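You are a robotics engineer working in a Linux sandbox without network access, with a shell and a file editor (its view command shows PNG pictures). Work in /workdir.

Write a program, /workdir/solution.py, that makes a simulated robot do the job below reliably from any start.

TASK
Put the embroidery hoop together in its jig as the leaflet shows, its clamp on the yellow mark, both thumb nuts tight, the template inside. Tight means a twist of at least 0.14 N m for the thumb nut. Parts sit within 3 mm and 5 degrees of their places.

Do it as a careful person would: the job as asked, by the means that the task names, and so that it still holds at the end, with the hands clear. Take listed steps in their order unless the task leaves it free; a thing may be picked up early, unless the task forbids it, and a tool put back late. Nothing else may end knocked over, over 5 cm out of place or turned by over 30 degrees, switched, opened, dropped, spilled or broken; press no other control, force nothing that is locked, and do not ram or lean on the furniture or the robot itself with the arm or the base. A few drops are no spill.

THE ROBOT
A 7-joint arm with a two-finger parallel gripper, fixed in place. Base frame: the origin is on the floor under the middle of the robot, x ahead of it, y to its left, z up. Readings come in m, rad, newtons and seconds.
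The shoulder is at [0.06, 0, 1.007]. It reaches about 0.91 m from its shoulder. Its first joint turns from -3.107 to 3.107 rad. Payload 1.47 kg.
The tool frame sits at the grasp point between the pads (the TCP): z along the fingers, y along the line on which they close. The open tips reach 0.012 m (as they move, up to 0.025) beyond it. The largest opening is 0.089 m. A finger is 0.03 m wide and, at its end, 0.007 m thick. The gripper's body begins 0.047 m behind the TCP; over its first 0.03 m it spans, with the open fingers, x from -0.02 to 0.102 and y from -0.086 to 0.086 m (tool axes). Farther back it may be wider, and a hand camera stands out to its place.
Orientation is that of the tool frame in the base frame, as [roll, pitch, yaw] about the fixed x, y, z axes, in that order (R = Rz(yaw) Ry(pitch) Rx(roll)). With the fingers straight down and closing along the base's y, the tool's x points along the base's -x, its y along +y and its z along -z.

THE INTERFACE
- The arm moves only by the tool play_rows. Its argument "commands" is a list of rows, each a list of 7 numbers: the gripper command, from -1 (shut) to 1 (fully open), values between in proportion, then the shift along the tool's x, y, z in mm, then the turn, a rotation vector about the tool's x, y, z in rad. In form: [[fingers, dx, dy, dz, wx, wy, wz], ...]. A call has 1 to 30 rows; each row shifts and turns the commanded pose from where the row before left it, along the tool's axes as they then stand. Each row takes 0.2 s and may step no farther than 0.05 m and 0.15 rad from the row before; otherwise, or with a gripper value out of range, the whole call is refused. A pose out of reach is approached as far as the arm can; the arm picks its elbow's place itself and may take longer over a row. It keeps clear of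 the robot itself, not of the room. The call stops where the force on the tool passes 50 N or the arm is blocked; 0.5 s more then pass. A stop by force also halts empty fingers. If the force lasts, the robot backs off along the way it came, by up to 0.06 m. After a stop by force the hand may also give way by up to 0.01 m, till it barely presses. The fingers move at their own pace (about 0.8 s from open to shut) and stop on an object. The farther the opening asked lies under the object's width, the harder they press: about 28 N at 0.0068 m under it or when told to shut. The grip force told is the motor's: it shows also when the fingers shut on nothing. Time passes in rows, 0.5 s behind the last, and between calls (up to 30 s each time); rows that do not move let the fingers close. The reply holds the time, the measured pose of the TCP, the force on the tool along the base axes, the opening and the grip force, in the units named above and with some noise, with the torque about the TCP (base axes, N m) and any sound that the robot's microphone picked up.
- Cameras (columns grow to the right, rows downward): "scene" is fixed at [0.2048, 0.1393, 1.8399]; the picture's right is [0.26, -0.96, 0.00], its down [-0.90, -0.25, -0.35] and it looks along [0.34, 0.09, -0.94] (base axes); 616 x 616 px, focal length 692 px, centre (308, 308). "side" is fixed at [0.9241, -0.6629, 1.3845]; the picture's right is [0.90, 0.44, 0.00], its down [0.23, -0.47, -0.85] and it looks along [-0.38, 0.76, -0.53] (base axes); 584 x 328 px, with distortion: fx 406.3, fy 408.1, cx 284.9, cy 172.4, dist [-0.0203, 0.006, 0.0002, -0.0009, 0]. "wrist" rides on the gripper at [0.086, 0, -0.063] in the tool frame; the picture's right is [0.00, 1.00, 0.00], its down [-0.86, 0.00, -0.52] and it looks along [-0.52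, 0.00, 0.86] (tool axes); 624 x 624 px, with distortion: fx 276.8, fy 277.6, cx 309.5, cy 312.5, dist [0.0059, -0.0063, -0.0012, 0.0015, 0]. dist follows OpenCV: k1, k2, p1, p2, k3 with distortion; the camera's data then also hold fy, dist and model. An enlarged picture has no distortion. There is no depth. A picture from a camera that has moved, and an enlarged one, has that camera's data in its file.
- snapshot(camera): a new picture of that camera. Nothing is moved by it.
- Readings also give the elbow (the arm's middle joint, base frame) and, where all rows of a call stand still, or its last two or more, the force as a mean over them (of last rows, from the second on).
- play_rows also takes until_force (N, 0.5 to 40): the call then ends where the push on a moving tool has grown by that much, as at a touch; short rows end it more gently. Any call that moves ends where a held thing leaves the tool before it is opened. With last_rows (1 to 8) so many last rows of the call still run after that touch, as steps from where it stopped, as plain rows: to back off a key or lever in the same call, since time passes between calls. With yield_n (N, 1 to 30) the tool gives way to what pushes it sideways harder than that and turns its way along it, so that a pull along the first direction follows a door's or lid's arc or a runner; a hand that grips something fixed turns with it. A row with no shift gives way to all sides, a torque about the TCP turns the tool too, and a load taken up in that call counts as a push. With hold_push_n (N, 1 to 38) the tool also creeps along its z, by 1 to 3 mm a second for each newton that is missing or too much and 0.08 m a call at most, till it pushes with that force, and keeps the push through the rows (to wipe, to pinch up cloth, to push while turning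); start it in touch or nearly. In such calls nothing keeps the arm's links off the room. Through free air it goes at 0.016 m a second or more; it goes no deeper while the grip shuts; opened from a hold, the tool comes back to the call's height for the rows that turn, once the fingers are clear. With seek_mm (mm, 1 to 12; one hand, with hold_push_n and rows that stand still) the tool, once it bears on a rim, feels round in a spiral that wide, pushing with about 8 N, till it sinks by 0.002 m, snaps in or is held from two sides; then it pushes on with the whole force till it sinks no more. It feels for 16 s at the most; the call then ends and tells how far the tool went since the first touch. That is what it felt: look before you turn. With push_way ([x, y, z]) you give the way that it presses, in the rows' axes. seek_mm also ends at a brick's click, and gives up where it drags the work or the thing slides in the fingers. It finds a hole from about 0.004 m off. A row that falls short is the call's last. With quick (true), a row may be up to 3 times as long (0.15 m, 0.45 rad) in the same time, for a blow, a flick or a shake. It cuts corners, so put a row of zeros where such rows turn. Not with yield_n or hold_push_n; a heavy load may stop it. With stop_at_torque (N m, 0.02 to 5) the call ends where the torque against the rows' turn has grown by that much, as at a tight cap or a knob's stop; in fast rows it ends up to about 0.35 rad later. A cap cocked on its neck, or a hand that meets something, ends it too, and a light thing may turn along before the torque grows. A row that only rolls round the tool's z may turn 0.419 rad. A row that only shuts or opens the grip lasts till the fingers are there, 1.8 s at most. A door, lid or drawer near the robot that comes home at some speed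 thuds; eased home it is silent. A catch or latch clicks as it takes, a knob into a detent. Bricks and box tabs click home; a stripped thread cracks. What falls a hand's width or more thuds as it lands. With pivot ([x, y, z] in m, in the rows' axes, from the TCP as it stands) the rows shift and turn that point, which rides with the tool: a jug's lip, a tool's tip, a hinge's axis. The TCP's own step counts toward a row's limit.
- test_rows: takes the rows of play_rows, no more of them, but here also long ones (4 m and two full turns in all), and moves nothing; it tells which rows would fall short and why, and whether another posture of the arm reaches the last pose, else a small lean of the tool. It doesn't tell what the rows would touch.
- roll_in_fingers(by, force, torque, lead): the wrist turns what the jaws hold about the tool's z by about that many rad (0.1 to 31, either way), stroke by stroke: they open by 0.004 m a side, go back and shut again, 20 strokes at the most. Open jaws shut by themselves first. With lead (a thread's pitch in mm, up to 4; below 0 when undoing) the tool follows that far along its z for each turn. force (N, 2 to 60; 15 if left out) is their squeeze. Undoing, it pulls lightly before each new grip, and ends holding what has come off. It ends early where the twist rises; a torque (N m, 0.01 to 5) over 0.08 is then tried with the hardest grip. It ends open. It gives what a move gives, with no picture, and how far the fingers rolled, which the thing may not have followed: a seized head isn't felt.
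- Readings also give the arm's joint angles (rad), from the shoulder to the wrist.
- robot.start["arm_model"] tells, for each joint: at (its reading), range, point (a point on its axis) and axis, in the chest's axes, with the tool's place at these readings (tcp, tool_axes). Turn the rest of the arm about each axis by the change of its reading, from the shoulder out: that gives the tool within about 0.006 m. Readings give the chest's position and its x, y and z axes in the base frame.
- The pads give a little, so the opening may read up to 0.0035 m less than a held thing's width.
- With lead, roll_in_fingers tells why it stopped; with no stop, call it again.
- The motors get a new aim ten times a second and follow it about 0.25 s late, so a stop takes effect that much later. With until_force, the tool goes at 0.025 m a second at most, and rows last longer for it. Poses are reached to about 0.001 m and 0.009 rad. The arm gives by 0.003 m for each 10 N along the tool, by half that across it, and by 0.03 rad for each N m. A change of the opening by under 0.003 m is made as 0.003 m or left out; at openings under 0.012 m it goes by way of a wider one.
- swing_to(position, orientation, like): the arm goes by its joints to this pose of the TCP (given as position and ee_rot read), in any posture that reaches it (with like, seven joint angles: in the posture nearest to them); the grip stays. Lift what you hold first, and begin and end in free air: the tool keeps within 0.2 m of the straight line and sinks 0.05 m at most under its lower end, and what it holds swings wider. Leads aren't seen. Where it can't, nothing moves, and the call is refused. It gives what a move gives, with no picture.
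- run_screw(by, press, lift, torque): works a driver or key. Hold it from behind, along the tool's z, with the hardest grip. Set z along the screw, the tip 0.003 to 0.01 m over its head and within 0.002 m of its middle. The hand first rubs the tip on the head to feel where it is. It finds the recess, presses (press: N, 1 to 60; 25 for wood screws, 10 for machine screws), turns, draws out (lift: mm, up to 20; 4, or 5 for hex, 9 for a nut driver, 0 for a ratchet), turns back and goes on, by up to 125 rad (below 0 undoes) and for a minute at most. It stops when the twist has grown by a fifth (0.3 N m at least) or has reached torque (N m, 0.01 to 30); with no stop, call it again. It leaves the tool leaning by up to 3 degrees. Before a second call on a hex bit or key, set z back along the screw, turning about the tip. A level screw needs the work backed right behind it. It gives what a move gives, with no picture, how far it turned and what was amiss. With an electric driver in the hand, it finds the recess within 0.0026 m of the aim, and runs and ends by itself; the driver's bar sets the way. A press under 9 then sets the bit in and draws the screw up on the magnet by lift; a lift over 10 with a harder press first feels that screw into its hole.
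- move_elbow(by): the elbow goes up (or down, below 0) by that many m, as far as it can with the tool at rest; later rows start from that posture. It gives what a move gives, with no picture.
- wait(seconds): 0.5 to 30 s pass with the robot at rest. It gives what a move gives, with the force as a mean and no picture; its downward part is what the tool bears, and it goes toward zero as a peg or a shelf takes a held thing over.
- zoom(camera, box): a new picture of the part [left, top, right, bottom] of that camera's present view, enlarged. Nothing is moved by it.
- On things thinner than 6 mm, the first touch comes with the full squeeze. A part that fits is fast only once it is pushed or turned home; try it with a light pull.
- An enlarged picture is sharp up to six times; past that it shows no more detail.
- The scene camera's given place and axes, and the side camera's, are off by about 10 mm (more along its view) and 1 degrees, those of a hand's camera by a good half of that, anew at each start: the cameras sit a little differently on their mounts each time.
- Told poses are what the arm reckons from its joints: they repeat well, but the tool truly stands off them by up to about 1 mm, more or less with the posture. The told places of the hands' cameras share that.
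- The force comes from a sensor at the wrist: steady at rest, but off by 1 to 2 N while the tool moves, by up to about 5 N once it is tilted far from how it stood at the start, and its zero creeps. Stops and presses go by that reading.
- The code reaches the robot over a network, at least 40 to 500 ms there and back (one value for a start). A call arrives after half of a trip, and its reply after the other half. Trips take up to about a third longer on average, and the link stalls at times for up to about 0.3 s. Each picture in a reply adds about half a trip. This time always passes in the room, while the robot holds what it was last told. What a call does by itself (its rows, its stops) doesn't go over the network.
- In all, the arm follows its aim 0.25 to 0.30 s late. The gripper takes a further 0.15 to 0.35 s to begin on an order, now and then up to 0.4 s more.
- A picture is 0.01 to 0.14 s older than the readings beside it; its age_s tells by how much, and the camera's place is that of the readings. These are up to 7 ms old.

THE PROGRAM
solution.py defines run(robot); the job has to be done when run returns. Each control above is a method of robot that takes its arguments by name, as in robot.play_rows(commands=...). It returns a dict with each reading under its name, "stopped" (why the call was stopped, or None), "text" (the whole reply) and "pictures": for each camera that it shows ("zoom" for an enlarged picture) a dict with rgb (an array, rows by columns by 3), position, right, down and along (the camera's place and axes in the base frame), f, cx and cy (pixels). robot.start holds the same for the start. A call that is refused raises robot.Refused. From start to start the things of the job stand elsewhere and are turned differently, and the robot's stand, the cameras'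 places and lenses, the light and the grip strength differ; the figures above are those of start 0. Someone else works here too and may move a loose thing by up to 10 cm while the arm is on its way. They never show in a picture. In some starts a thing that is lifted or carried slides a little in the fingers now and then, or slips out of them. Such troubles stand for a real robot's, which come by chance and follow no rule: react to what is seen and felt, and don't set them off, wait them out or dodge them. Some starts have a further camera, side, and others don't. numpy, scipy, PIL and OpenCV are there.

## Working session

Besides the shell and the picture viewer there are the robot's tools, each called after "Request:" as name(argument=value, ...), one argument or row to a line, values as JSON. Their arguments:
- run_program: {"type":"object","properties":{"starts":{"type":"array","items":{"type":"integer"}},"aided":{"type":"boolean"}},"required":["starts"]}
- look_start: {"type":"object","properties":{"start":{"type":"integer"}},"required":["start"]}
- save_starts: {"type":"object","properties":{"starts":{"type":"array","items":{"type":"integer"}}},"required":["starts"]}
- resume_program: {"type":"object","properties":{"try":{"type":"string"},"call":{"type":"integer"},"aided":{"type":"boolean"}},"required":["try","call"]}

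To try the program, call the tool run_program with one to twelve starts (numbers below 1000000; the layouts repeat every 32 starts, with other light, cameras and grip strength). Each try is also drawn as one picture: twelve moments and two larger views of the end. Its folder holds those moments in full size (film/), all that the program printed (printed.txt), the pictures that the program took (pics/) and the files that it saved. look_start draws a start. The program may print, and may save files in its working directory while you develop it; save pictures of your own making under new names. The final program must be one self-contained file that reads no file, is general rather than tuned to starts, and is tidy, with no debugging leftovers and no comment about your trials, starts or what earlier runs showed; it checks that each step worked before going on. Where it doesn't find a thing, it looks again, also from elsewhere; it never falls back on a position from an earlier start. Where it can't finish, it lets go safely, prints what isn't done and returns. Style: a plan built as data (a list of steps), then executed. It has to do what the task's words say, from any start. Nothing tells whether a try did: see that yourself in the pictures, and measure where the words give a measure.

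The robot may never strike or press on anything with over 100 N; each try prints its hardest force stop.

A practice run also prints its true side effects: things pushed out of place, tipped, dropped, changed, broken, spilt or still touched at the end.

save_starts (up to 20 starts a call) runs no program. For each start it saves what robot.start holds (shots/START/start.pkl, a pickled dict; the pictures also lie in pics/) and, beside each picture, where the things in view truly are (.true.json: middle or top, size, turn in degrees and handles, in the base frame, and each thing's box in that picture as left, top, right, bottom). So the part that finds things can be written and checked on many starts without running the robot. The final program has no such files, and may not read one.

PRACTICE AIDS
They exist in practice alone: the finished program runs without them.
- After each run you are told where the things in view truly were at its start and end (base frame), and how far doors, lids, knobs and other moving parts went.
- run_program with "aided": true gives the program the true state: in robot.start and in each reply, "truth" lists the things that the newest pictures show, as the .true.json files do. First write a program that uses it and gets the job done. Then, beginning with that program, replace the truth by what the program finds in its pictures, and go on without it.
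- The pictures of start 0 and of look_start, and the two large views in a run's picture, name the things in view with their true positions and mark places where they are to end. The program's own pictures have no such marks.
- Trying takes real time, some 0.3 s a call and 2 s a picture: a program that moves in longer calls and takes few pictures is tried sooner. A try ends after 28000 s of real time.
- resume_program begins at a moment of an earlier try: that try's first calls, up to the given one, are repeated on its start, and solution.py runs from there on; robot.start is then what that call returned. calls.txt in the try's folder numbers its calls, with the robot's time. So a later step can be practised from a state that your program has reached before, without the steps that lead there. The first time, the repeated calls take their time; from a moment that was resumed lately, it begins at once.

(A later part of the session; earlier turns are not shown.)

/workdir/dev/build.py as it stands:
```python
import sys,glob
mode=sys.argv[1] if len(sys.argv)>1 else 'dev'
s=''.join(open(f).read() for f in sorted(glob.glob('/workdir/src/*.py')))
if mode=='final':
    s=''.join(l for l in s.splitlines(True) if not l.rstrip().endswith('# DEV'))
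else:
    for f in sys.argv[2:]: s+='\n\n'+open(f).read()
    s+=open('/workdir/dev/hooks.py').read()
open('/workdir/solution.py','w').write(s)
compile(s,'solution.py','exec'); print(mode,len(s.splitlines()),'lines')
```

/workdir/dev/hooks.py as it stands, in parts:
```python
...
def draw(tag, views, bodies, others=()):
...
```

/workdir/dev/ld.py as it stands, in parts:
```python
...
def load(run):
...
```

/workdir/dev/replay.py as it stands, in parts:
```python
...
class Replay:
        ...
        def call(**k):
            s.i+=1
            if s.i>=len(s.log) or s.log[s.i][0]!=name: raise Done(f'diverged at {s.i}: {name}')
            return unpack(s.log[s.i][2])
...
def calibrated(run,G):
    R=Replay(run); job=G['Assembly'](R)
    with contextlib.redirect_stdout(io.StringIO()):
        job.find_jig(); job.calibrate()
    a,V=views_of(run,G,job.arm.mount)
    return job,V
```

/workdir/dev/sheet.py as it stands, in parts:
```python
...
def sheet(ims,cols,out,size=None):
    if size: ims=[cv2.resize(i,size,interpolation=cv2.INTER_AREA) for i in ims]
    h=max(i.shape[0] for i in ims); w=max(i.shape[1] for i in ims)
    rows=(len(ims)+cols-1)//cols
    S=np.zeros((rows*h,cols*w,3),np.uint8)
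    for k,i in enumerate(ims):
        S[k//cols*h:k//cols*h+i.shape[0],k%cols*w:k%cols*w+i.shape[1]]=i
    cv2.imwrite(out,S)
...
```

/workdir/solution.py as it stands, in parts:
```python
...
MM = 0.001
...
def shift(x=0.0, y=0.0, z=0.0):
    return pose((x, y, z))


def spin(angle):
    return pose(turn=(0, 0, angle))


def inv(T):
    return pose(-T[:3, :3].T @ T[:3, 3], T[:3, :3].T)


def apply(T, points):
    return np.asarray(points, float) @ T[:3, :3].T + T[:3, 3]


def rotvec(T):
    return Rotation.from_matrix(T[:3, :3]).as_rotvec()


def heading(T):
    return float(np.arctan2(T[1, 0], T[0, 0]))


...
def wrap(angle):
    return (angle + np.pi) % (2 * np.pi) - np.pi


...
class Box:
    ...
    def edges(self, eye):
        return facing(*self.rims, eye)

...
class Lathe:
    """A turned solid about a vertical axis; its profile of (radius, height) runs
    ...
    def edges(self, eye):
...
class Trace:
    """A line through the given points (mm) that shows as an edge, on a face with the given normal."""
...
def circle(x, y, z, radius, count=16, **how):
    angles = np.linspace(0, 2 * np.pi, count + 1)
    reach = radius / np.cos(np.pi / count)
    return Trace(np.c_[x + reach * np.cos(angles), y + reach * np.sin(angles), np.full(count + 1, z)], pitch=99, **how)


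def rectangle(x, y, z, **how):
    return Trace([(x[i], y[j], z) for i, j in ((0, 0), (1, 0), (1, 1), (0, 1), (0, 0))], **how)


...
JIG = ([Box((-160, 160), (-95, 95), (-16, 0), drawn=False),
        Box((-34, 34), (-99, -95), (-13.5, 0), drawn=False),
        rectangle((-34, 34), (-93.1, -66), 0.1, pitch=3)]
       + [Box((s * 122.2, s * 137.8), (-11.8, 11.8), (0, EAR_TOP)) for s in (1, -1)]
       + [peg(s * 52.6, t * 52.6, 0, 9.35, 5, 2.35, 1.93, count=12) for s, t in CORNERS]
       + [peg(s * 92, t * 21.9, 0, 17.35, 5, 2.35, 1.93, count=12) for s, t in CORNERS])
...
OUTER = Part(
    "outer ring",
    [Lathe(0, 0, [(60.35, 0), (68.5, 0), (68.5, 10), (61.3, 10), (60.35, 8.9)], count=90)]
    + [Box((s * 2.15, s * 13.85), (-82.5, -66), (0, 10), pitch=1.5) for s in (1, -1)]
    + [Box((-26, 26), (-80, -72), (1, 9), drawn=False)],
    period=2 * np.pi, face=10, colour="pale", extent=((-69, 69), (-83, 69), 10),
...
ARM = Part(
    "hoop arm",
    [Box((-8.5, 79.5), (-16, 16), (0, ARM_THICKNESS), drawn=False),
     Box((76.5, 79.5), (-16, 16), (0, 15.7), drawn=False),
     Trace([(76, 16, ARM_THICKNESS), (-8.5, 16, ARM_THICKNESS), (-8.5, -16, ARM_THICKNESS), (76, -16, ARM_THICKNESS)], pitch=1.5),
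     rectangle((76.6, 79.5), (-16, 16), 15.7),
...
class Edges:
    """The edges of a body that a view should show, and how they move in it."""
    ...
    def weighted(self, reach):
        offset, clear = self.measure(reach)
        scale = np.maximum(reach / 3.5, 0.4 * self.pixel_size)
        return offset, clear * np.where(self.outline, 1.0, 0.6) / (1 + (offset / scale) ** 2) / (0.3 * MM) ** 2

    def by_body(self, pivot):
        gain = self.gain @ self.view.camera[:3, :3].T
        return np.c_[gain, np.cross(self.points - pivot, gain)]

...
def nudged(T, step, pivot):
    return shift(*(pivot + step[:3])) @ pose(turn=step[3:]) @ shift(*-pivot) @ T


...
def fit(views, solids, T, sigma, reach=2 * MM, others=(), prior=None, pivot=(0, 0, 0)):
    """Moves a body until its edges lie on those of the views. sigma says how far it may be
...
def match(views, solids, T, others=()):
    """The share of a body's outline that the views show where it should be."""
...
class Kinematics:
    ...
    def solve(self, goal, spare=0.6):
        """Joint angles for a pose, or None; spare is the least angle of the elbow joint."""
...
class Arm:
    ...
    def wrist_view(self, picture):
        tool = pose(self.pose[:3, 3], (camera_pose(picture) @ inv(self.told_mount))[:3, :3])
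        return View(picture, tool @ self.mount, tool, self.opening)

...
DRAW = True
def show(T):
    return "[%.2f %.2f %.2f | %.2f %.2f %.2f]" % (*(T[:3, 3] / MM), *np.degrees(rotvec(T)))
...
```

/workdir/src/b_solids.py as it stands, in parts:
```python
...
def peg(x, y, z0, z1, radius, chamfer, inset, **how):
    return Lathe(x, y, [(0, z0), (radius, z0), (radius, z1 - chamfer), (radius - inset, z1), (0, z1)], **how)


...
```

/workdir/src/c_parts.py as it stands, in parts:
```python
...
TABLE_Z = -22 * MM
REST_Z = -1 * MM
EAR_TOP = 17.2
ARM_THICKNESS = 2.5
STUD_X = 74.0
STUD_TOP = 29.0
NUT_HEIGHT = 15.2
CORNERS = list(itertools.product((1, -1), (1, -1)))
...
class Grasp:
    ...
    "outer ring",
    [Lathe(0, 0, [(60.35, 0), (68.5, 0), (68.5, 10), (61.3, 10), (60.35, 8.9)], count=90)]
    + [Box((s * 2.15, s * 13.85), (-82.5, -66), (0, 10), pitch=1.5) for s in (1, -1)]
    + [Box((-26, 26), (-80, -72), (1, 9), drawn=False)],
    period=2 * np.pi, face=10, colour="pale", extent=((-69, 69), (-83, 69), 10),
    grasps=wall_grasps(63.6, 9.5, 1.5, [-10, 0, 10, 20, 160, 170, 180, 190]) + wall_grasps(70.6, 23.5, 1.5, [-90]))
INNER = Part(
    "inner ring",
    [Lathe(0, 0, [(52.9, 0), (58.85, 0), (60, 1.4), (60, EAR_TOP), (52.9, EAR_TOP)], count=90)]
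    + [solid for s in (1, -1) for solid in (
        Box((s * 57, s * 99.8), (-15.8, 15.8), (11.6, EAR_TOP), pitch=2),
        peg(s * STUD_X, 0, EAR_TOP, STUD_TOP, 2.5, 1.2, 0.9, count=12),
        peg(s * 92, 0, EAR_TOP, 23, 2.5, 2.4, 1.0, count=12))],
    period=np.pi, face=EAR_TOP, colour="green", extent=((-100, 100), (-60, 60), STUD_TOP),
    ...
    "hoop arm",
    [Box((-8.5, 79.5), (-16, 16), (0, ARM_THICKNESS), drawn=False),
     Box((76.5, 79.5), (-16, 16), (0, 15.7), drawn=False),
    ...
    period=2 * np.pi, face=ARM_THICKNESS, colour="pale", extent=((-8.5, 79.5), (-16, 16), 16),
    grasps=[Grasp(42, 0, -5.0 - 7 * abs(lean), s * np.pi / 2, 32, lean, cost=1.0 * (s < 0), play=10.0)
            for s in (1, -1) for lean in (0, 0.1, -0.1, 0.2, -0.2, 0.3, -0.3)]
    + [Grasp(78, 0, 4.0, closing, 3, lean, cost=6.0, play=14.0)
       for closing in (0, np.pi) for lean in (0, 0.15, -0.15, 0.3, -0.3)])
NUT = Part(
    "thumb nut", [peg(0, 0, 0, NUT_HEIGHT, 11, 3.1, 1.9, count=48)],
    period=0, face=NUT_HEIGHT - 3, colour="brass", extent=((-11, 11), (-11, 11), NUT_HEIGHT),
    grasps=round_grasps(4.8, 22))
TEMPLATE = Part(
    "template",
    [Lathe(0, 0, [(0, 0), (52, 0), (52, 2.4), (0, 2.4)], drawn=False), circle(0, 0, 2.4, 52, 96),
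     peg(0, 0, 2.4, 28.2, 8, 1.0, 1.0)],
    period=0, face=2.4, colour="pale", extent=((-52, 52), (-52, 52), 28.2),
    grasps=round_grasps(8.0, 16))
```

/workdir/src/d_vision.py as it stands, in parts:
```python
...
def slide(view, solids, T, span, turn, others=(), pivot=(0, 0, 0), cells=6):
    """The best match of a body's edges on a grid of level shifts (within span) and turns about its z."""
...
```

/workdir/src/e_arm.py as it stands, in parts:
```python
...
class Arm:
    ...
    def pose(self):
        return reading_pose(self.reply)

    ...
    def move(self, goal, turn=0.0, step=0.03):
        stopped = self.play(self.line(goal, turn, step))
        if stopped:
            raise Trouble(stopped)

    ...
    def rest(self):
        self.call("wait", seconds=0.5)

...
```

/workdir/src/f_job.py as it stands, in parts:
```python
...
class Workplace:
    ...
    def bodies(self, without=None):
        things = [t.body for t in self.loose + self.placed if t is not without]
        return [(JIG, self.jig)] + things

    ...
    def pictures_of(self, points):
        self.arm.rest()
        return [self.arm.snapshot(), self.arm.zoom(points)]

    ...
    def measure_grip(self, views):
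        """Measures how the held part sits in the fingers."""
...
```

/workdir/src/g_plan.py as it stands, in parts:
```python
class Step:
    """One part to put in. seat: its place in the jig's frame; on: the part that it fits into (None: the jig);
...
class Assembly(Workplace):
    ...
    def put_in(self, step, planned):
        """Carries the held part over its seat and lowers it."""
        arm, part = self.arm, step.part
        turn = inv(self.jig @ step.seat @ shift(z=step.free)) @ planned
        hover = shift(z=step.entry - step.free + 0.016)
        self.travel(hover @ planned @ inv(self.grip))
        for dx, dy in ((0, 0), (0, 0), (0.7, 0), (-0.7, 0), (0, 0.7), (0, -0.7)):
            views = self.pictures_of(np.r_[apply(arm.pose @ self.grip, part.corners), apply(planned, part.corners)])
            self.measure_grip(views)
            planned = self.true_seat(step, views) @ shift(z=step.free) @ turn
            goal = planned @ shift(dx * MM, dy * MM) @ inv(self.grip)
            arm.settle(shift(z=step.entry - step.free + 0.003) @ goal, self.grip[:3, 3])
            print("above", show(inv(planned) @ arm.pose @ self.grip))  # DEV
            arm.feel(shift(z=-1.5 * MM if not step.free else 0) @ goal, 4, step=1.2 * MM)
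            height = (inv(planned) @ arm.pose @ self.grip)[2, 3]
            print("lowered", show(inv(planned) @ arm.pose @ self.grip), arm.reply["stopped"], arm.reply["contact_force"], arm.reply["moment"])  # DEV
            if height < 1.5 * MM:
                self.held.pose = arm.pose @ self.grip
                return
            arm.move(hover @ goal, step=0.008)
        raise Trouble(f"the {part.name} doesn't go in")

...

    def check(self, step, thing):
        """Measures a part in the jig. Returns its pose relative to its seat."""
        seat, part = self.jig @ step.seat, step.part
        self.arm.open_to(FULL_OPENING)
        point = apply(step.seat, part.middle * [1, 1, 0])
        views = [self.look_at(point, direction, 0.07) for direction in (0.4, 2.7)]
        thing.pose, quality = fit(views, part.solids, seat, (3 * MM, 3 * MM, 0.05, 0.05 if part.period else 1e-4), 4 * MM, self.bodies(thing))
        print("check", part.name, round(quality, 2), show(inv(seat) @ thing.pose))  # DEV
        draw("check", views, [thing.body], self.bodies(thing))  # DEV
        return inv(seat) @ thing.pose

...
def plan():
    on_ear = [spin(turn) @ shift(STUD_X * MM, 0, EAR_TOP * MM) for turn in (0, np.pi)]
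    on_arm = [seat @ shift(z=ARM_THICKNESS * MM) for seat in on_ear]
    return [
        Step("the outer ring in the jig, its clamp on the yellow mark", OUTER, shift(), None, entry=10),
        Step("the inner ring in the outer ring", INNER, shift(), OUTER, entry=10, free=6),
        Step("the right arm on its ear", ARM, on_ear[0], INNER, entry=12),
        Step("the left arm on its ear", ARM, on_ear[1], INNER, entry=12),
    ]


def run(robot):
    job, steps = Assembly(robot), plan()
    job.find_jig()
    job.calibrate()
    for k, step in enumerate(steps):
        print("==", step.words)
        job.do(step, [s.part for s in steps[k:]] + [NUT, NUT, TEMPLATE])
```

View /workdir/dev/s1.png

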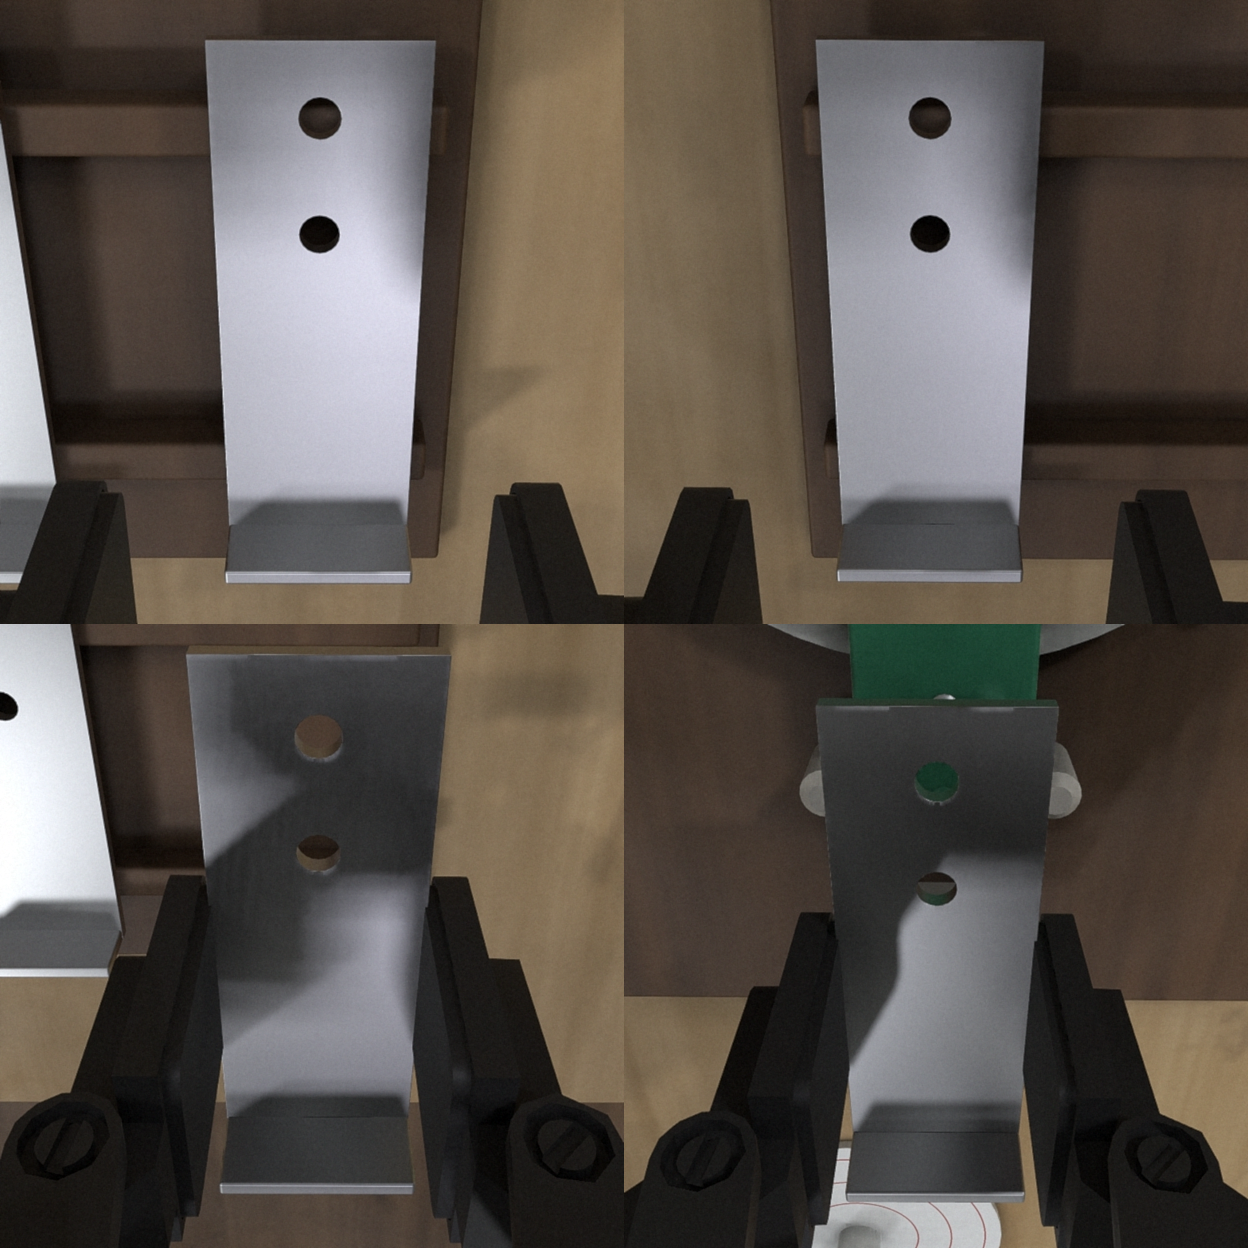

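```bash
cd /workdir; cat > dev/shape2.py <<'EOF'
# joint shape fit. instance = dict(T=pose, views=[...], sigma=(xy,z,tilt,turn), others=[...])
def _pts(solids,eye): return np.concatenate([s.edges(eye)[0] for s in solids if s.drawn])
def shape_fit(build,par,free,inst,reaches=(2,1.5,1,.7,.5,.5,.4,.4)):
    par=dict(par); n=len(free)
    for I in inst: I.setdefault('prior',I['T'])
    for reach in np.array(reaches)*MM:
        sol=build(par); N=n+6*len(inst); H=np.eye(N)*1e-3; H[:n,:n]=np.eye(n)/(3*MM)**2; b=np.zeros(N)
        pert=[build({**par,k:par[k]+1e-3}) for k in free]
        for j,I in enumerate(inst):
            T=I['T']; ix=np.r_[np.arange(n),n+6*j+np.arange(6)]
            S=np.diag(1/np.array(I['sigma'],float)[[0,0,1,2,2,3]]**2); s=slice(n+6*j,n+6*j+6)
            H[s,s]+=S; b[s]+=S@np.r_[I['prior'][:3,3]-T[:3,3],rotvec(I['prior']@inv(T))]
            for v in I['views']:
                e=Edges(v,sol,T,I.get('others',())); off,w=e.weighted(reach)
                if not len(off): continue
                eye=apply(inv(T),v.eye); P=apply(T,_pts(sol,eye))
                from scipy.spatial import cKDTree
                idx=cKDTree(P).query(e.points)[1]; Jb=e.by_body(T[:3,3])
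                Js=np.zeros((len(off),n))
                for k,p in enumerate(pert):
                    Q=apply(T,_pts(p,eye))
                    if len(Q)==len(P): Js[:,k]=(((Q-P)[idx]/1e-6)*Jb[:,:3]).sum(1)
                J=np.c_[Js,Jb]; H[np.ix_(ix,ix)]+=J.T@(J*w[:,None]); b[ix]+=J.T@(w*off)
        x=np.linalg.solve(H,b)
        for k,f in enumerate(free): par[f]+=x[k]/MM
        for j,I in enumerate(inst): I['T']=nudged(I['T'],x[n+6*j:n+6*j+6],I['T'][:3,3])
    sd=np.sqrt(np.diag(np.linalg.inv(H)))[:n]/MM
    print({k:'%.2f±%.2f'%(par[k],s) for k,s in zip(free,sd)})
    return par
def overlay(v,bodies,others=(),hand=True):
    im=np.ascontiguousarray(v.rgb[...,::-1])
    for sol,T in bodies:
        e=Edges(v,sol,T,[b for b in list(bodies)+list(others) if b[0] is not sol or b[1] is not T],hand)
        for p,s in zip(e.pixels,e.outline): cv2.circle(im,tuple((p*16).astype(int).tolist()),14,(0,0,255) if s else (255,255,0),-1,cv2.LINE_AA,4)
    return im
def old_views(job):
    from ld import load
    out=[]
    for l in load('004_start7'):
        job.arm.reply=l['last']; out.append(job.arm.wrist_view(l['pic']))
    return out
EOF
cat > dev/t6.py <<'EOF'
exec(open('/workdir/solution.py').read()); DRAW=False
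import sys; sys.path.insert(0,'/workdir/dev')
from replay import *; from sheet import sheet
exec(open('/workdir/dev/shape2.py').read())
job,V=calibrated('006_start7',globals()); J=job.jig; O=old_views(job)
def arm(p):
    t,w=p['t'],p['w']
    return [Box((p['x0'],p['x1']),(-w,w),(0,t),drawn=False),Box((p['xf'],p['x1']),(-w,w),(0,p['h']),drawn=False),
     Trace([(76,w,t),(p['x0'],w,t),(p['x0'],-w,t),(76,-w,t)],pitch=1.5),rectangle((p['xf']+.01,p['x1']),(-w,w),p['h']),
     Trace([(p['x0'],w,0),(p['x0'],-w,0)],pitch=1.5,face=(-1,0,0)),
     circle(0,0,t,p['r'],24),circle(p['d'],0,t,p['r2'],24)]
par=dict(t=3,w=16,x0=-10,x1=78.5,xf=75.5,h=16,r=2.9,r2=2.9,d=18)
flat=(.003,.0001,.0005,.02); fr=(.003,.002,.03,.03)
inst=[dict(T=J@shift(.2012,-.1392,-.001),views=[V[106],V[105]]+O[26:34],sigma=flat),dict(T=J@shift(.2012,-.2012,-.001),views=[V[139],V[138]]+O[26:30],sigma=flat)]
for i in (116,121,149,154):
    inst.append(dict(T=V[i].tool@inv(ARM.grasps[0].pose)@shift(-.0008,0,0),views=[V[i],V[i+1]],sigma=fr))
for i,a in ((131,0),(168,np.pi)): inst.append(dict(T=J@spin(a)@shift(.074,0,.0172),views=[V[i],V[i+3]],sigma=(.002,.001,.01,.02)))
par=shape_fit(arm,par,list(par),inst)
for I in inst: print(show(inv(J)@I['T']),'  in tool',show(inv(I['views'][0].tool@inv(ARM.grasps[0].pose))@I['T']),round(match(I['views'],arm(par),I['T']),2))
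ims=[overlay(inst[0]['views'][0],[(arm(par),inst[0]['T'])]),overlay(V[117],[(arm(par),inst[2]['T'])])]
def outer(p):
    h=p['h']
    return [Lathe(0,0,[(p['ri'],0),(p['ro'],0),(p['ro'],h),(p['rc'],h),(p['ri'],h-p['c'])],count=90)]+[Box((s*p['a'],s*p['b']),(-p['y'],-66),(0,h),pitch=1.5) for s in(1,-1)]+[Box((-26,26),(-80,-72),(1,9),drawn=False)]
par=dict(h=10.5,ri=60.35,ro=68.5,rc=61.3,c=1.1,a=2.15,b=13.85,y=82.5)
inst=[dict(T=J@shift(-.26634,-.1388,-.016)@spin(np.radians(-171.44)),views=[V[32],V[33]]+O[12:18],sigma=flat),dict(T=J@spin(.01),views=[V[59],V[62]],sigma=flat,others=[(JIG,J)])]
for i in (42,47): inst.append(dict(T=V[i].tool@inv(OUTER.grasps[-2+(0)].pose),views=[V[i],V[i+1]],sigma=fr))
for I in inst[2:]:
    if abs(wrap(heading(I['T'])-heading(J if I is inst[3] else inst[0]['T'])))>1: I['T']=I['views'][0].tool@inv(OUTER.grasps[-1].pose)
par=shape_fit(outer,par,list(par),inst)
for I in inst: print(show(inv(J)@I['T']),round(match(I['views'],outer(par),I['T']),2))
ims+=[overlay(V[48],[(outer(par),inst[3]['T'])]),overlay(O[16],[(outer(par),inst[0]['T'])])]
sheet(ims,2,'/workdir/dev/s1.png')
EOF
python dev/t6.py
```

```text
{'t': '2.63±0.06', 'w': '16.07±0.01', 'x0': '-11.04±0.03', 'x1': '76.97±0.04', 'xf': '74.20±0.03', 'h': '15.35±0.08', 'r': '3.01±0.02', 'r2': '2.98±0.02', 'd': '18.00±0.03'}
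[202.06 -139.25 -0.91 | 0.00 -0.02 0.01]   in tool [2.14 1.16 -59.82 | -0.17 0.15 0.18] 0.97
[202.04 -201.22 -0.96 | 0.01 -0.01 -0.02]   in tool [1.36 -1.16 -61.24 | 0.06 -0.08 0.05] 0.97
[201.89 -139.00 49.27 | -0.38 -0.12 -0.27]   in tool [-0.00 -0.04 -0.12 | -0.45 -0.06 -0.05] 0.85
[74.29 -0.50 44.14 | 0.29 -0.34 0.25]   in tool [0.04 -0.04 -0.23 | -0.07 -0.12 -0.00] 0.88
[201.48 -200.93 49.44 | 0.05 -1.97 0.04]   in tool [-0.20 -0.02 -0.63 | 0.11 -2.03 0.11] 0.79
[-73.88 0.88 43.93 | -1.64 0.64 -179.81]   in tool [-0.34 -0.00 -0.61 | -0.41 -0.52 -0.05] 0.87
[74.91 0.68 17.88 | -0.21 0.07 0.14]   in tool [73.50 -14.73 -50.85 | 0.19 0.14 156.97] 0.86
[-73.80 0.33 17.81 | 0.35 -0.62 -179.26]   in tool [9.27 13.43 -49.78 | 0.71 0.32 -22.24] 0.88
{'h': '10.39±0.04', 'ri': '60.69±0.03', 'ro': '68.56±0.02', 'rc': '60.60±0.02', 'c': '1.20±0.05', 'a': '2.19±0.03', 'b': '13.83±0.03', 'y': '82.69±0.04'}
[-266.16 -138.70 -15.51 | -0.01 0.03 -171.52] 0.82
[0.17 -0.14 0.42 | 0.01 -0.01 0.55] 0.87
[-265.50 -138.99 44.50 | -0.16 -0.17 -171.28] 0.88
[-0.07 0.12 25.50 | 0.14 -0.27 0.65] 0.91
```

View /workdir/dev/s1.png

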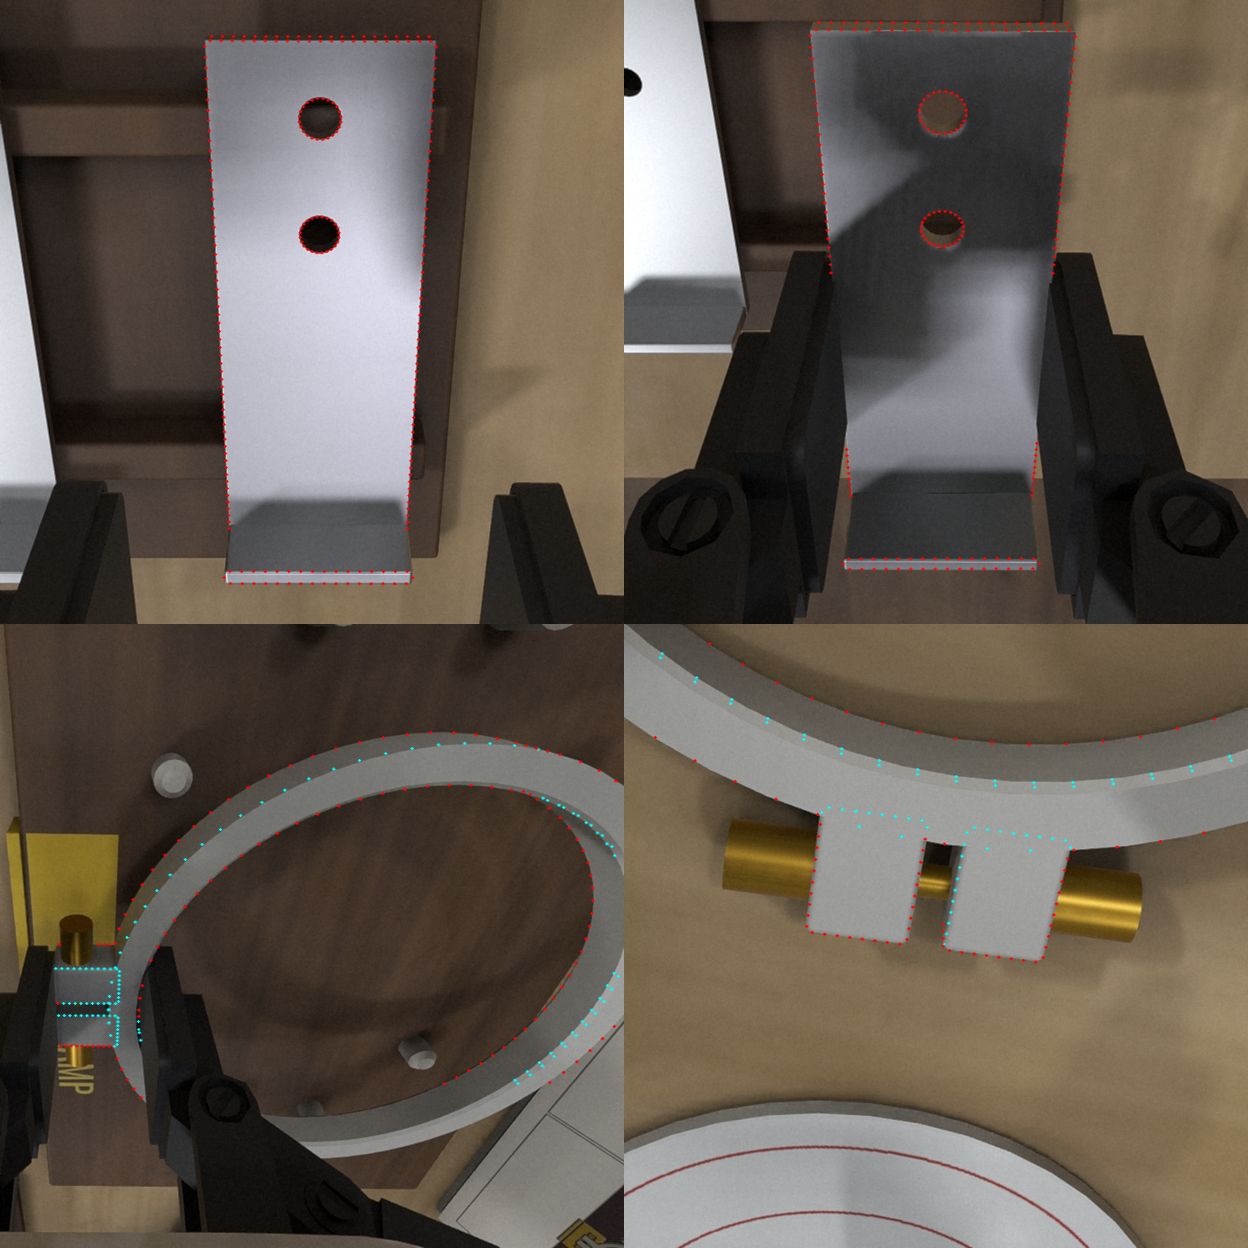

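```bash
cd /workdir; cat > dev/t7.py <<'EOF'
src=open('/workdir/dev/t6.py').read(); exec(src[:src.index('def arm')]); exec(src[src.index('def outer'):src.index('par=dict(h=10.5')])
flat=(.003,.00002,.0003,.02); fr=(.003,.002,.03,.03)
par=dict(h=11,ri=60.5,ro=68.5,rc=62,c=1.5,a=2.15,b=13.85,y=82.5)
inst=[dict(T=J@shift(-.26616,-.1387,-.016)@spin(np.radians(-171.5)),views=[V[32],V[33]]+O[12:18],sigma=flat),dict(T=J@spin(.01),views=[V[59],V[62]],sigma=flat,others=[(JIG,J)]),
 dict(T=J@shift(-.2655,-.139,.044)@spin(np.radians(-171.3)),views=[V[42],V[43]],sigma=fr),dict(T=J@shift(0,0,.025)@spin(.011),views=[V[47],V[48]],sigma=fr)]
par=shape_fit(outer,par,list(par),inst,(.7,.5,.5,.4,.4,.4))
for I in inst: print(show(inv(J)@I['T']),round(match(I['views'],outer(par),I['T']),2))
ims=[overlay(O[16],[(outer(par),inst[0]['T'])])]; OU=(outer(par),inst[1]['T'])
def inner(p):
    e=p['e']
    return [Lathe(0,0,[(p['ri'],0),(p['rc'],0),(p['ro'],p['c']),(p['ro'],e),(p['ri'],e)],count=90)]+[so for s in(1,-1) for so in (Box((s*57,s*p['x']),(-p['w'],p['w']),(p['eb'],e),pitch=2),peg(s*p['sx'],0,e,p['st'],p['sr'],p['sc'],p['si'],count=12),peg(s*p['dx'],0,e,p['dt'],p['dr'],p['dc'],p['di'],count=12))]
par=dict(e=17.5,ri=52.9,rc=58.85,ro=60,c=1.4,x=99.8,w=15.8,eb=11.6,sx=74,st=29.2,sr=2.5,sc=1.2,si=.9,dx=92,dt=23.2,dr=2.5,dc=2.4,di=1.)
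inst=[dict(T=J@shift(.31126,-.01626,-.016)@spin(np.radians(-8.47)),views=[V[66],V[67]]+O[34:44],sigma=flat),dict(T=J@spin(.008),views=[V[98],V[101]],sigma=flat,others=[(JIG,J),OU])]
for i in (80,85): inst.append(dict(T=fit([V[i]],INNER.solids,V[i].tool@inv([g for g in INNER.grasps if g.lean==0 and abs(g.pose[0,3]-.019)<.001 and g.pose[0,0]>0][0].pose),fr,3*MM)[0],views=[V[i],V[i+1]],sigma=fr))
par=shape_fit(inner,par,list(par),inst,(1,.7,.5,.5,.4,.4,.4))
for I in inst: print(show(inv(J)@I['T']),round(match(I['views'],inner(par),I['T']),2))
ims+=[overlay(O[40],[(inner(par),inst[0]['T'])]),overlay(O[42],[(inner(par),inst[0]['T'])])]
def nut(p): return [peg(0,0,0,p['h'],p['r'],p['c'],p['i'],count=48)]
par=dict(h=15.5,r=11,c=3.1,i=1.9)
cand=[J@shift(.0875,-.1275,-.016),J@shift(-.125,-.23,-.016)]
T=max((fit(O[22:26],NUT.solids,c,(.003,.00002,.0003,1e-4),3*MM) for c in cand),key=lambda f:f[1])[0]
inst=[dict(T=T,views=O[22:26],sigma=(.003,.00002,.0003,1e-4))]
par=shape_fit(nut,par,list(par),inst,(1,.7,.5,.5,.4,.4,.4)); print(show(inv(J)@inst[0]['T']),match(O[22:26],nut(par),inst[0]['T']))
ims+=[overlay(O[23],[(nut(par),inst[0]['T'])])]
sheet(ims,2,'/workdir/dev/s1.png')
EOF
python dev/t7.py
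```

```text
{'h': '10.87±0.03', 'ri': '60.70±0.02', 'ro': '68.55±0.02', 'rc': '61.33±0.03', 'c': '1.24±0.04', 'a': '2.18±0.03', 'b': '13.83±0.03', 'y': '82.63±0.03'}
[-266.18 -138.66 -15.96 | 0.01 0.01 -171.52] 0.75
[0.17 -0.14 0.02 | 0.01 -0.00 0.51] 0.84
[-265.49 -139.09 44.14 | 0.09 -0.04 -171.47] 0.75
[-0.13 0.10 25.28 | -0.14 0.08 0.18] 0.74
{'e': '17.20±0.02', 'ri': '52.89±0.01', 'rc': '58.85±3.00', 'ro': '60.00±0.02', 'c': '1.37±0.13', 'x': '99.86±0.02', 'w': '15.72±0.01', 'eb': '11.48±0.06', 'sx': '74.08±0.03', 'st': '29.39±0.07', 'sr': '2.36±0.03', 'sc': '2.10±0.15', 'si': '0.88±0.04', 'dx': '92.06±0.03', 'dt': '22.81±0.07', 'dr': '2.54±0.03', 'dc': '3.54±0.20', 'di': '1.04±0.05'}
[311.16 -16.28 -16.01 | 0.01 -0.04 -8.43] 0.86
[-0.21 0.06 -0.03 | 0.00 -0.01 0.43] 0.82
[310.22 -16.17 45.77 | -0.09 -0.12 -8.04] 0.97
[0.25 0.54 24.33 | -0.03 -0.27 -0.32] 0.92
{'h': '15.63±0.08', 'r': '10.98±0.04', 'c': '3.39±0.21', 'i': '1.94±0.05'}
[83.76 -127.77 -15.99 | 0.00 -0.00 -0.00] 0.9666666388511658
```

View /workdir/dev/s1.png

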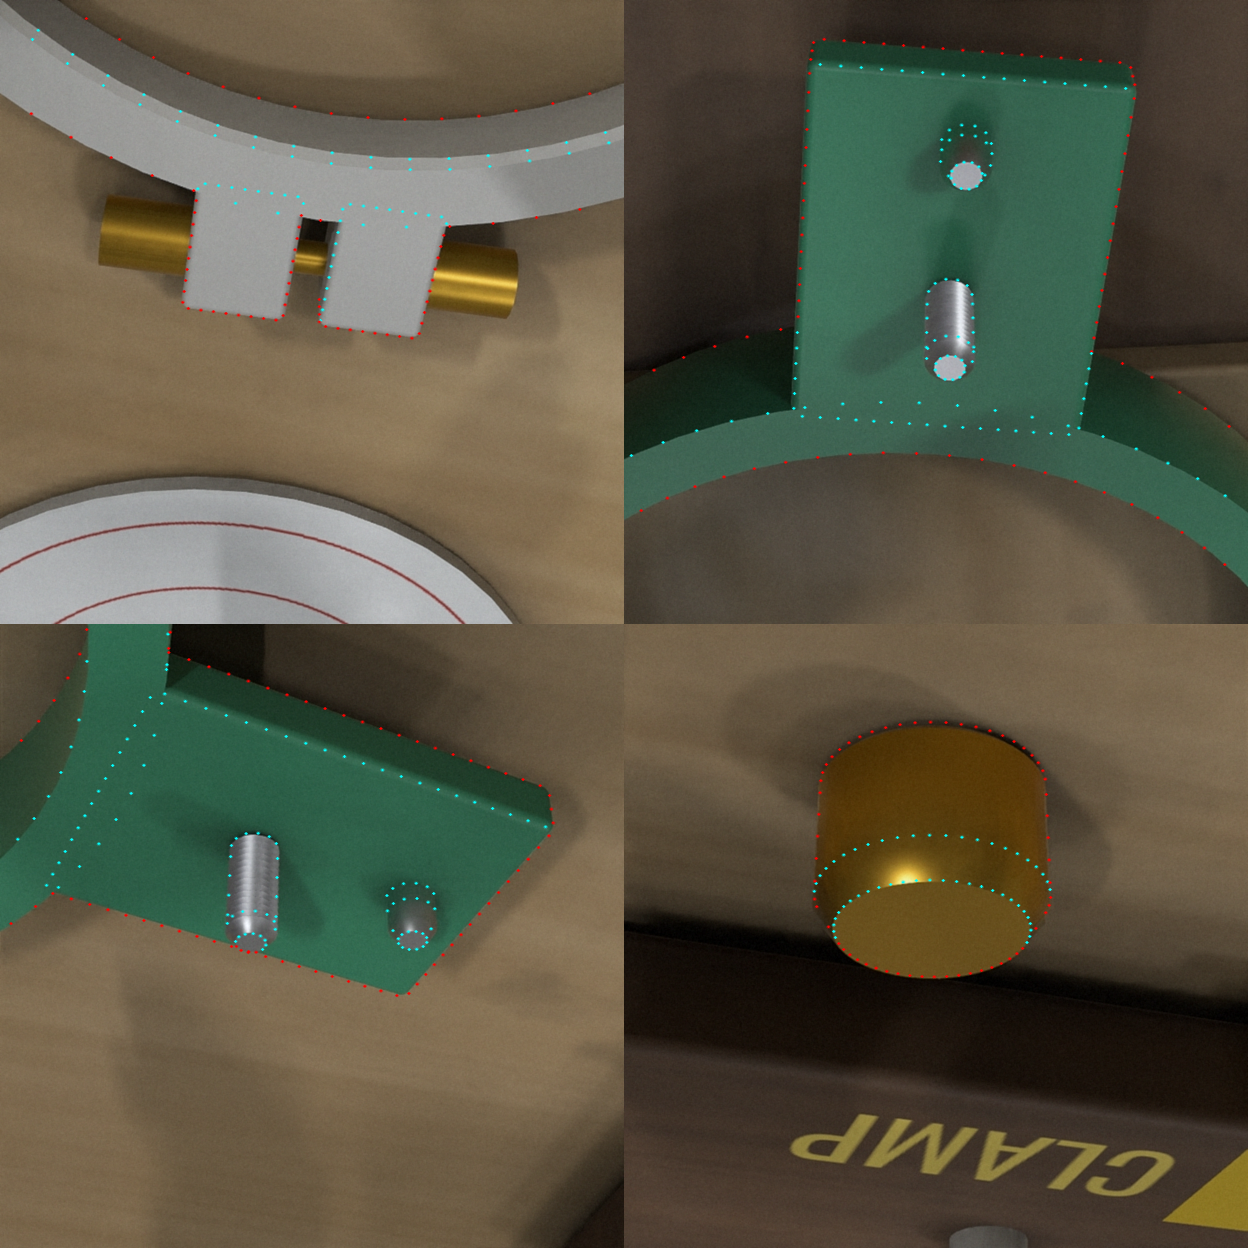

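```bash
cd /workdir; python - <<'EOF'
p='/workdir/src/c_parts.py'; s=open(p).read()
s=s.replace("REST_Z = -1 * MM","REST_Z = -1.2 * MM").replace("EAR_TOP = 17.2","EAR_TOP = 17.3").replace("ARM_THICKNESS = 2.5","ARM_THICKNESS = 2.9").replace("STUD_TOP = 29.0","STUD_TOP = 29.4").replace("NUT_HEIGHT = 15.2","NUT_HEIGHT = 15.6")
s=s.replace("""[Lathe(0, 0, [(60.35, 0), (68.5, 0), (68.5, 10), (61.3, 10), (60.35, 8.9)], count=90)]
    + [Box((s * 2.15, s * 13.85), (-82.5, -66), (0, 10), pitch=1.5) for s in (1, -1)]""","""[Lathe(0, 0, [(60.7, 0), (68.55, 0), (68.55, 10.8), (61.3, 10.8), (60.7, 9.6)], count=90)]
    + [Box((s * 2.2, s * 13.8), (-82.6, -67.5), (0, 10.8), pitch=1.5) for s in (1, -1)]""")
s=s.replace("period=2 * np.pi, face=10, colour=\"pale\", extent=((-69, 69), (-83, 69), 10)","period=2 * np.pi, face=10.8, colour=\"pale\", extent=((-69, 69), (-83, 69), 11)")
s=s.replace("peg(s * STUD_X, 0, EAR_TOP, STUD_TOP, 2.5, 1.2, 0.9, count=12)","peg(s * STUD_X, 0, EAR_TOP, STUD_TOP, 2.4, 2.1, 0.9, count=12)").replace("peg(s * 92, 0, EAR_TOP, 23, 2.5, 2.4, 1.0, count=12)","peg(s * 92, 0, EAR_TOP, 22.9, 2.5, 3.3, 1.0, count=12)")
a=s.index('    [Box((-8.5, 79.5)'); b=s.index('    grasps=[Grasp(42')
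s=s[:a]+'''    [Box((-11, 77), (-16, 16), (0, ARM_THICKNESS), drawn=False),
     Box((74.2, 77), (-16, 16), (0, 15.6), drawn=False),
     Trace([(x, y, ARM_THICKNESS) for x, y in ((74, 16.05), (-11, 16.05), (-11, -16.05), (74, -16.05))], pitch=1.5),
     Trace([(-11, 16, 0.25), (-11, -16, 0.25)], pitch=1.5, face=(-1, 0, 0)),
     rectangle((74.2, 77), (-16, 16), 15.6),
     circle(0, 0, ARM_THICKNESS, 3.0, 24), circle(18, 0, ARM_THICKNESS, 3.0, 24)],
    period=2 * np.pi, face=ARM_THICKNESS, colour="pale", extent=((-11, 77), (-16, 16), 16),
'''+s[b:]
s=s.replace("Grasp(78, 0, 4.0","Grasp(75.5, 0, 4.5").replace("NUT_HEIGHT, 11, 3.1, 1.9","NUT_HEIGHT, 11, 3.3, 1.95")
open(p,'w').write(s)
p='/workdir/src/g_plan.py'; s=open(p).read()
s=s.replace('''        Step("the left arm on its ear", ARM, on_ear[1], INNER, entry=12),
''','''        Step("the left arm on its ear", ARM, on_ear[1], INNER, entry=12),
        Step("the right thumb nut, tight", NUT, on_arm[0], INNER, entry=9.5, finish=Assembly.screw_down),
        Step("the left thumb nut, tight", NUT, on_arm[1], INNER, entry=9.5, finish=Assembly.screw_down),
        Step("the template inside the hoop", TEMPLATE, shift(), INNER, entry=17.5),
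''').replace(" + [NUT, NUT, TEMPLATE])",")").replace("entry=10),","entry=10),").replace("entry=10, free=6","entry=11, free=6")
s=s.replace("            if height < 1.5 * MM:","            if height < 1.5 * MM or step.finish:")
s=s.replace('''    def check(self''','''    def screw_down(self, step):
        arm, thing = self.arm, self.held
        seat = self.jig @ step.seat
        arm.rest()
        self.measure_grip(self.pictures_of(apply(thing.pose, NUT.corners)))
        self.held, arm.holding = None, False
        for k in range(8):
            arm.call("roll_in_fingers", by=6.3 if k < 2 else 19, force=15, torque=0.2, lead=0.8)
            text = arm.reply["text"]
            print("rolled", show(inv(seat) @ arm.pose), arm.reply["joint angles"], {k: v for k, v in arm.reply.items() if k not in ("text", "pictures", "joint angles", "elbow") and "chest" not in k})
            views = self.pictures_of(apply(thing.pose, NUT.corners))
            T = slide(views[0], NUT.solids, shift(z=-0.001) @ thing.pose, 0.002, 0)
            thing.pose, q = fit(views, NUT.solids, shift(z=-0.0008 * (1 if k < 2 else 3)) @ thing.pose, (0.3 * MM, 3 * MM, 0.02, 1e-4), 2.5 * MM, self.bodies())
            print("nut", round(q, 2), show(inv(seat) @ thing.pose))
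            draw("nut", views, [thing.body], self.bodies())
            if "tight" in text or "twist" in text and "0.2" in text and k > 3:
                break
        arm.aim = arm.pose
        arm.fingers = (arm.opening - 0.0447) / 0.0441
        arm.move(arm.aim @ shift(z=-0.02), step=0.008)

    def check(self''')
open(p,'w').write(s)
EOF
python dev/build.py dev
```

```text
dev 1348 lines
```

Request:
run_program(
  starts=[0],
)

```text
start 0: the program ran to its end; ended at 107 s after 62 calls; force stops 0; side effects: none; picture: runs/007_start0/film.png
truly, at the start (base frame, m): outer ring middle [0.295, 0.266, 0.751], turned 42.0 degrees; inner ring middle [0.893, 0.023, 0.761], turned 137.0 degrees; hoop arm middle [0.636, -0.064, 0.769], turned -45.0 degrees; hoop arm middle [0.68, -0.021, 0.769], turned -45.0 degrees; centring template middle [0.472, 0.522, 0.76], turned 153.0 degrees; thumb nut middle [0.55, 0.034, 0.754], turned 116.0 degrees; thumb nut middle [0.434, 0.362, 0.754], turned 17.0 degrees; arm rest middle [0.658, -0.043, 0.753], turned -45.0 degrees
truly, at the end (base frame, m): outer ring middle [0.607, 0.239, 0.767], turned -45.0 degrees; inner ring middle [0.893, 0.023, 0.761], turned 137.0 degrees; hoop arm middle [0.636, -0.064, 0.769], turned -45.0 degrees; hoop arm middle [0.68, -0.021, 0.769], turned -45.0 degrees; centring template middle [0.472, 0.522, 0.76], turned 153.0 degrees; thumb nut middle [0.55, 0.034, 0.754], turned 116.0 degrees; thumb nut middle [0.434, 0.362, 0.754], turned 17.0 degrees; hoop jig middle [0.61, 0.242, 0.763], turned -45.0 degrees; hoop board middle [0.633, 0.265, 0.743], turned -45.0 degrees; leaflet middle [0.773, 0.406, 0.879], turned -45.0 degrees; arm rest middle [0.658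, -0.043, 0.753], turned -45.0 degrees
calibration view 0.9
calibration view 0.87
calibration view 0.8
calibration view 0.86
calibration view 0.86
calibration view 0.84
jig [0.612  0.2435 0.7623] -45.04 mount [ 90.7   1.3 -71.7] [0.89, 0.85, 0.8, 0.85, 0.86, 0.84]
== the outer ring in the jig, its clamp on the yellow mark
survey hoop arm 0.99 [202.50 -140.00 -1.20 | 0.00 0.00 0.00]
survey hoop arm 0.98 [202.50 -200.00 -1.20 | 0.00 0.00 0.00]
survey thumb nut 0.95 [-205.00 -42.50 -16.00 | 0.00 0.00 0.00]
survey thumb nut 0.95 [107.50 -190.00 -16.00 | 0.00 0.00 0.00]
survey template 0.94 [-295.00 97.50 -16.00 | 0.00 0.00 0.00]
survey outer ring 0.9 [-247.50 -207.50 -16.00 | 0.00 0.00 85.00]
survey inner ring 0.84 [352.50 42.50 -16.00 | 0.00 0.00 0.00]
choose outer ring 0.99 lean 0.0 at [  0.  -70.6  26.4] rolls -0.03 1.15
measure outer ring 0.71 [-247.10 -207.90 -15.82 | 0.04 0.02 87.33]
   (ov 1)
shut outer ring 0.0241 28.0 [0.2, -0.4, -0.1]
grip outer ring 0.86 change [-0.21 0.01 0.35 | 0.04 -0.08 0.21] w 0.0241
   (ov 2)
grip outer ring 0.8 change [-0.09 0.09 0.00 | 0.22 0.24 -0.13] w 0.0241
   (ov 3)
base 0.93 [0.13 0.17 -0.04 | -0.00 -0.00 0.04]
   (ov 4)
above [-0.20 0.24 12.80 | -0.16 0.14 0.29]
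   <52 play_rows> time: 92.4 / contact_force: [-0.4, -0.6, 0.4] / moment: [0.06, -0.09, 0.0] / width: 0.0241 / grasp_force: 27.7 / stopped in row 15: the force on the tool changed by as much as was asked; the commanded pose now lies on the row's line, as far along as the tool got
lowered [-0.42 1.27 0.65 | 0.36 0.14 0.29] stopped in row 15: the force on the tool changed by as much as was asked; the commanded pose now lies on the row's line, as far along as the tool got [-0.4, -0.6, 0.4] [0.06, -0.09, 0.0]
check outer ring 0.81 [-0.52 0.17 0.50 | 0.22 0.03 0.26]
   (ov 5)
== the inner ring in the outer ring
Traceback (most recent call last):
  File "solution.py", line 1343, in run
    _run(robot)
    ~~~~^^^^^^^
  File "solution.py", line 1299, in run
    job.do(step, [s.part for s in steps[k:]])
    ~~~~~~^^^^^^^^^^^^^^^^^^^^^^^^^^^^^^^^^^^
  File "solution.py", line 1269, in do
    seat = self.pick(thing, [shift(z=step.free) @ S for S in self.seats(step)])
  File "solution.py", line 1135, in pick
    grasp, thing.pose, seat = self.choose(thing, seats)
                              ~~~~~~~~~~~^^^^^^^^^^^^^^
  File "solution.py", line 1127, in choose
    raise Trouble(f"there is no way to take the {part.name}")
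<run_path>.Trouble: there is no way to take the inner ring
calls 63 cpu 20
```

```bash
cd /workdir; grep -v "(ov" runs/007_start0/printed.txt | cut -c1-700 | sed -n '7,200p' | grep -v "play_rows>" | sed 's/stopped in row \([0-9]*\): the force.*got/touch@\1/'
```

```text
jig [0.612  0.2435 0.7623] -45.04 mount [ 90.7   1.3 -71.7] [0.89, 0.85, 0.8, 0.85, 0.86, 0.84]
== the outer ring in the jig, its clamp on the yellow mark
survey hoop arm 0.99 [202.50 -140.00 -1.20 | 0.00 0.00 0.00]
survey hoop arm 0.98 [202.50 -200.00 -1.20 | 0.00 0.00 0.00]
survey thumb nut 0.95 [-205.00 -42.50 -16.00 | 0.00 0.00 0.00]
survey thumb nut 0.95 [107.50 -190.00 -16.00 | 0.00 0.00 0.00]
survey template 0.94 [-295.00 97.50 -16.00 | 0.00 0.00 0.00]
survey outer ring 0.9 [-247.50 -207.50 -16.00 | 0.00 0.00 85.00]
survey inner ring 0.84 [352.50 42.50 -16.00 | 0.00 0.00 0.00]
choose outer ring 0.99 lean 0.0 at [  0.  -70.6  26.4] rolls -0.03 1.15
measure outer ring 0.71 [-247.10 -207.90 -15.82 | 0.04 0.02 87.33]
shut outer ring 0.0241 28.0 [0.2, -0.4, -0.1]
grip outer ring 0.86 change [-0.21 0.01 0.35 | 0.04 -0.08 0.21] w 0.0241
grip outer ring 0.8 change [-0.09 0.09 0.00 | 0.22 0.24 -0.13] w 0.0241
base 0.93 [0.13 0.17 -0.04 | -0.00 -0.00 0.04]
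above [-0.20 0.24 12.80 | -0.16 0.14 0.29]
lowered [-0.42 1.27 0.65 | 0.36 0.14 0.29] touch@15 [-0.4, -0.6, 0.4] [0.06, -0.09, 0.0]
check outer ring 0.81 [-0.52 0.17 0.50 | 0.22 0.03 0.26]
== the inner ring in the outer ring
Traceback (most recent call last):
  File "solution.py", line 1343, in run
    _run(robot)
    ~~~~^^^^^^^
  File "solution.py", line 1299, in run
    job.do(step, [s.part for s in steps[k:]])
    ~~~~~~^^^^^^^^^^^^^^^^^^^^^^^^^^^^^^^^^^^
  File "solution.py", line 1269, in do
    seat = self.pick(thing, [shift(z=step.free) @ S for S in self.seats(step)])
  File "solution.py", line 1135, in pick
    grasp, thing.pose, seat = self.choose(thing, seats)
                              ~~~~~~~~~~~^^^^^^^^^^^^^^
  File "solution.py", line 1127, in choose
    raise Trouble(f"there is no way to take the {part.name}")
<run_path>.Trouble: there is no way to take the inner ring
calls 63 cpu 20
```

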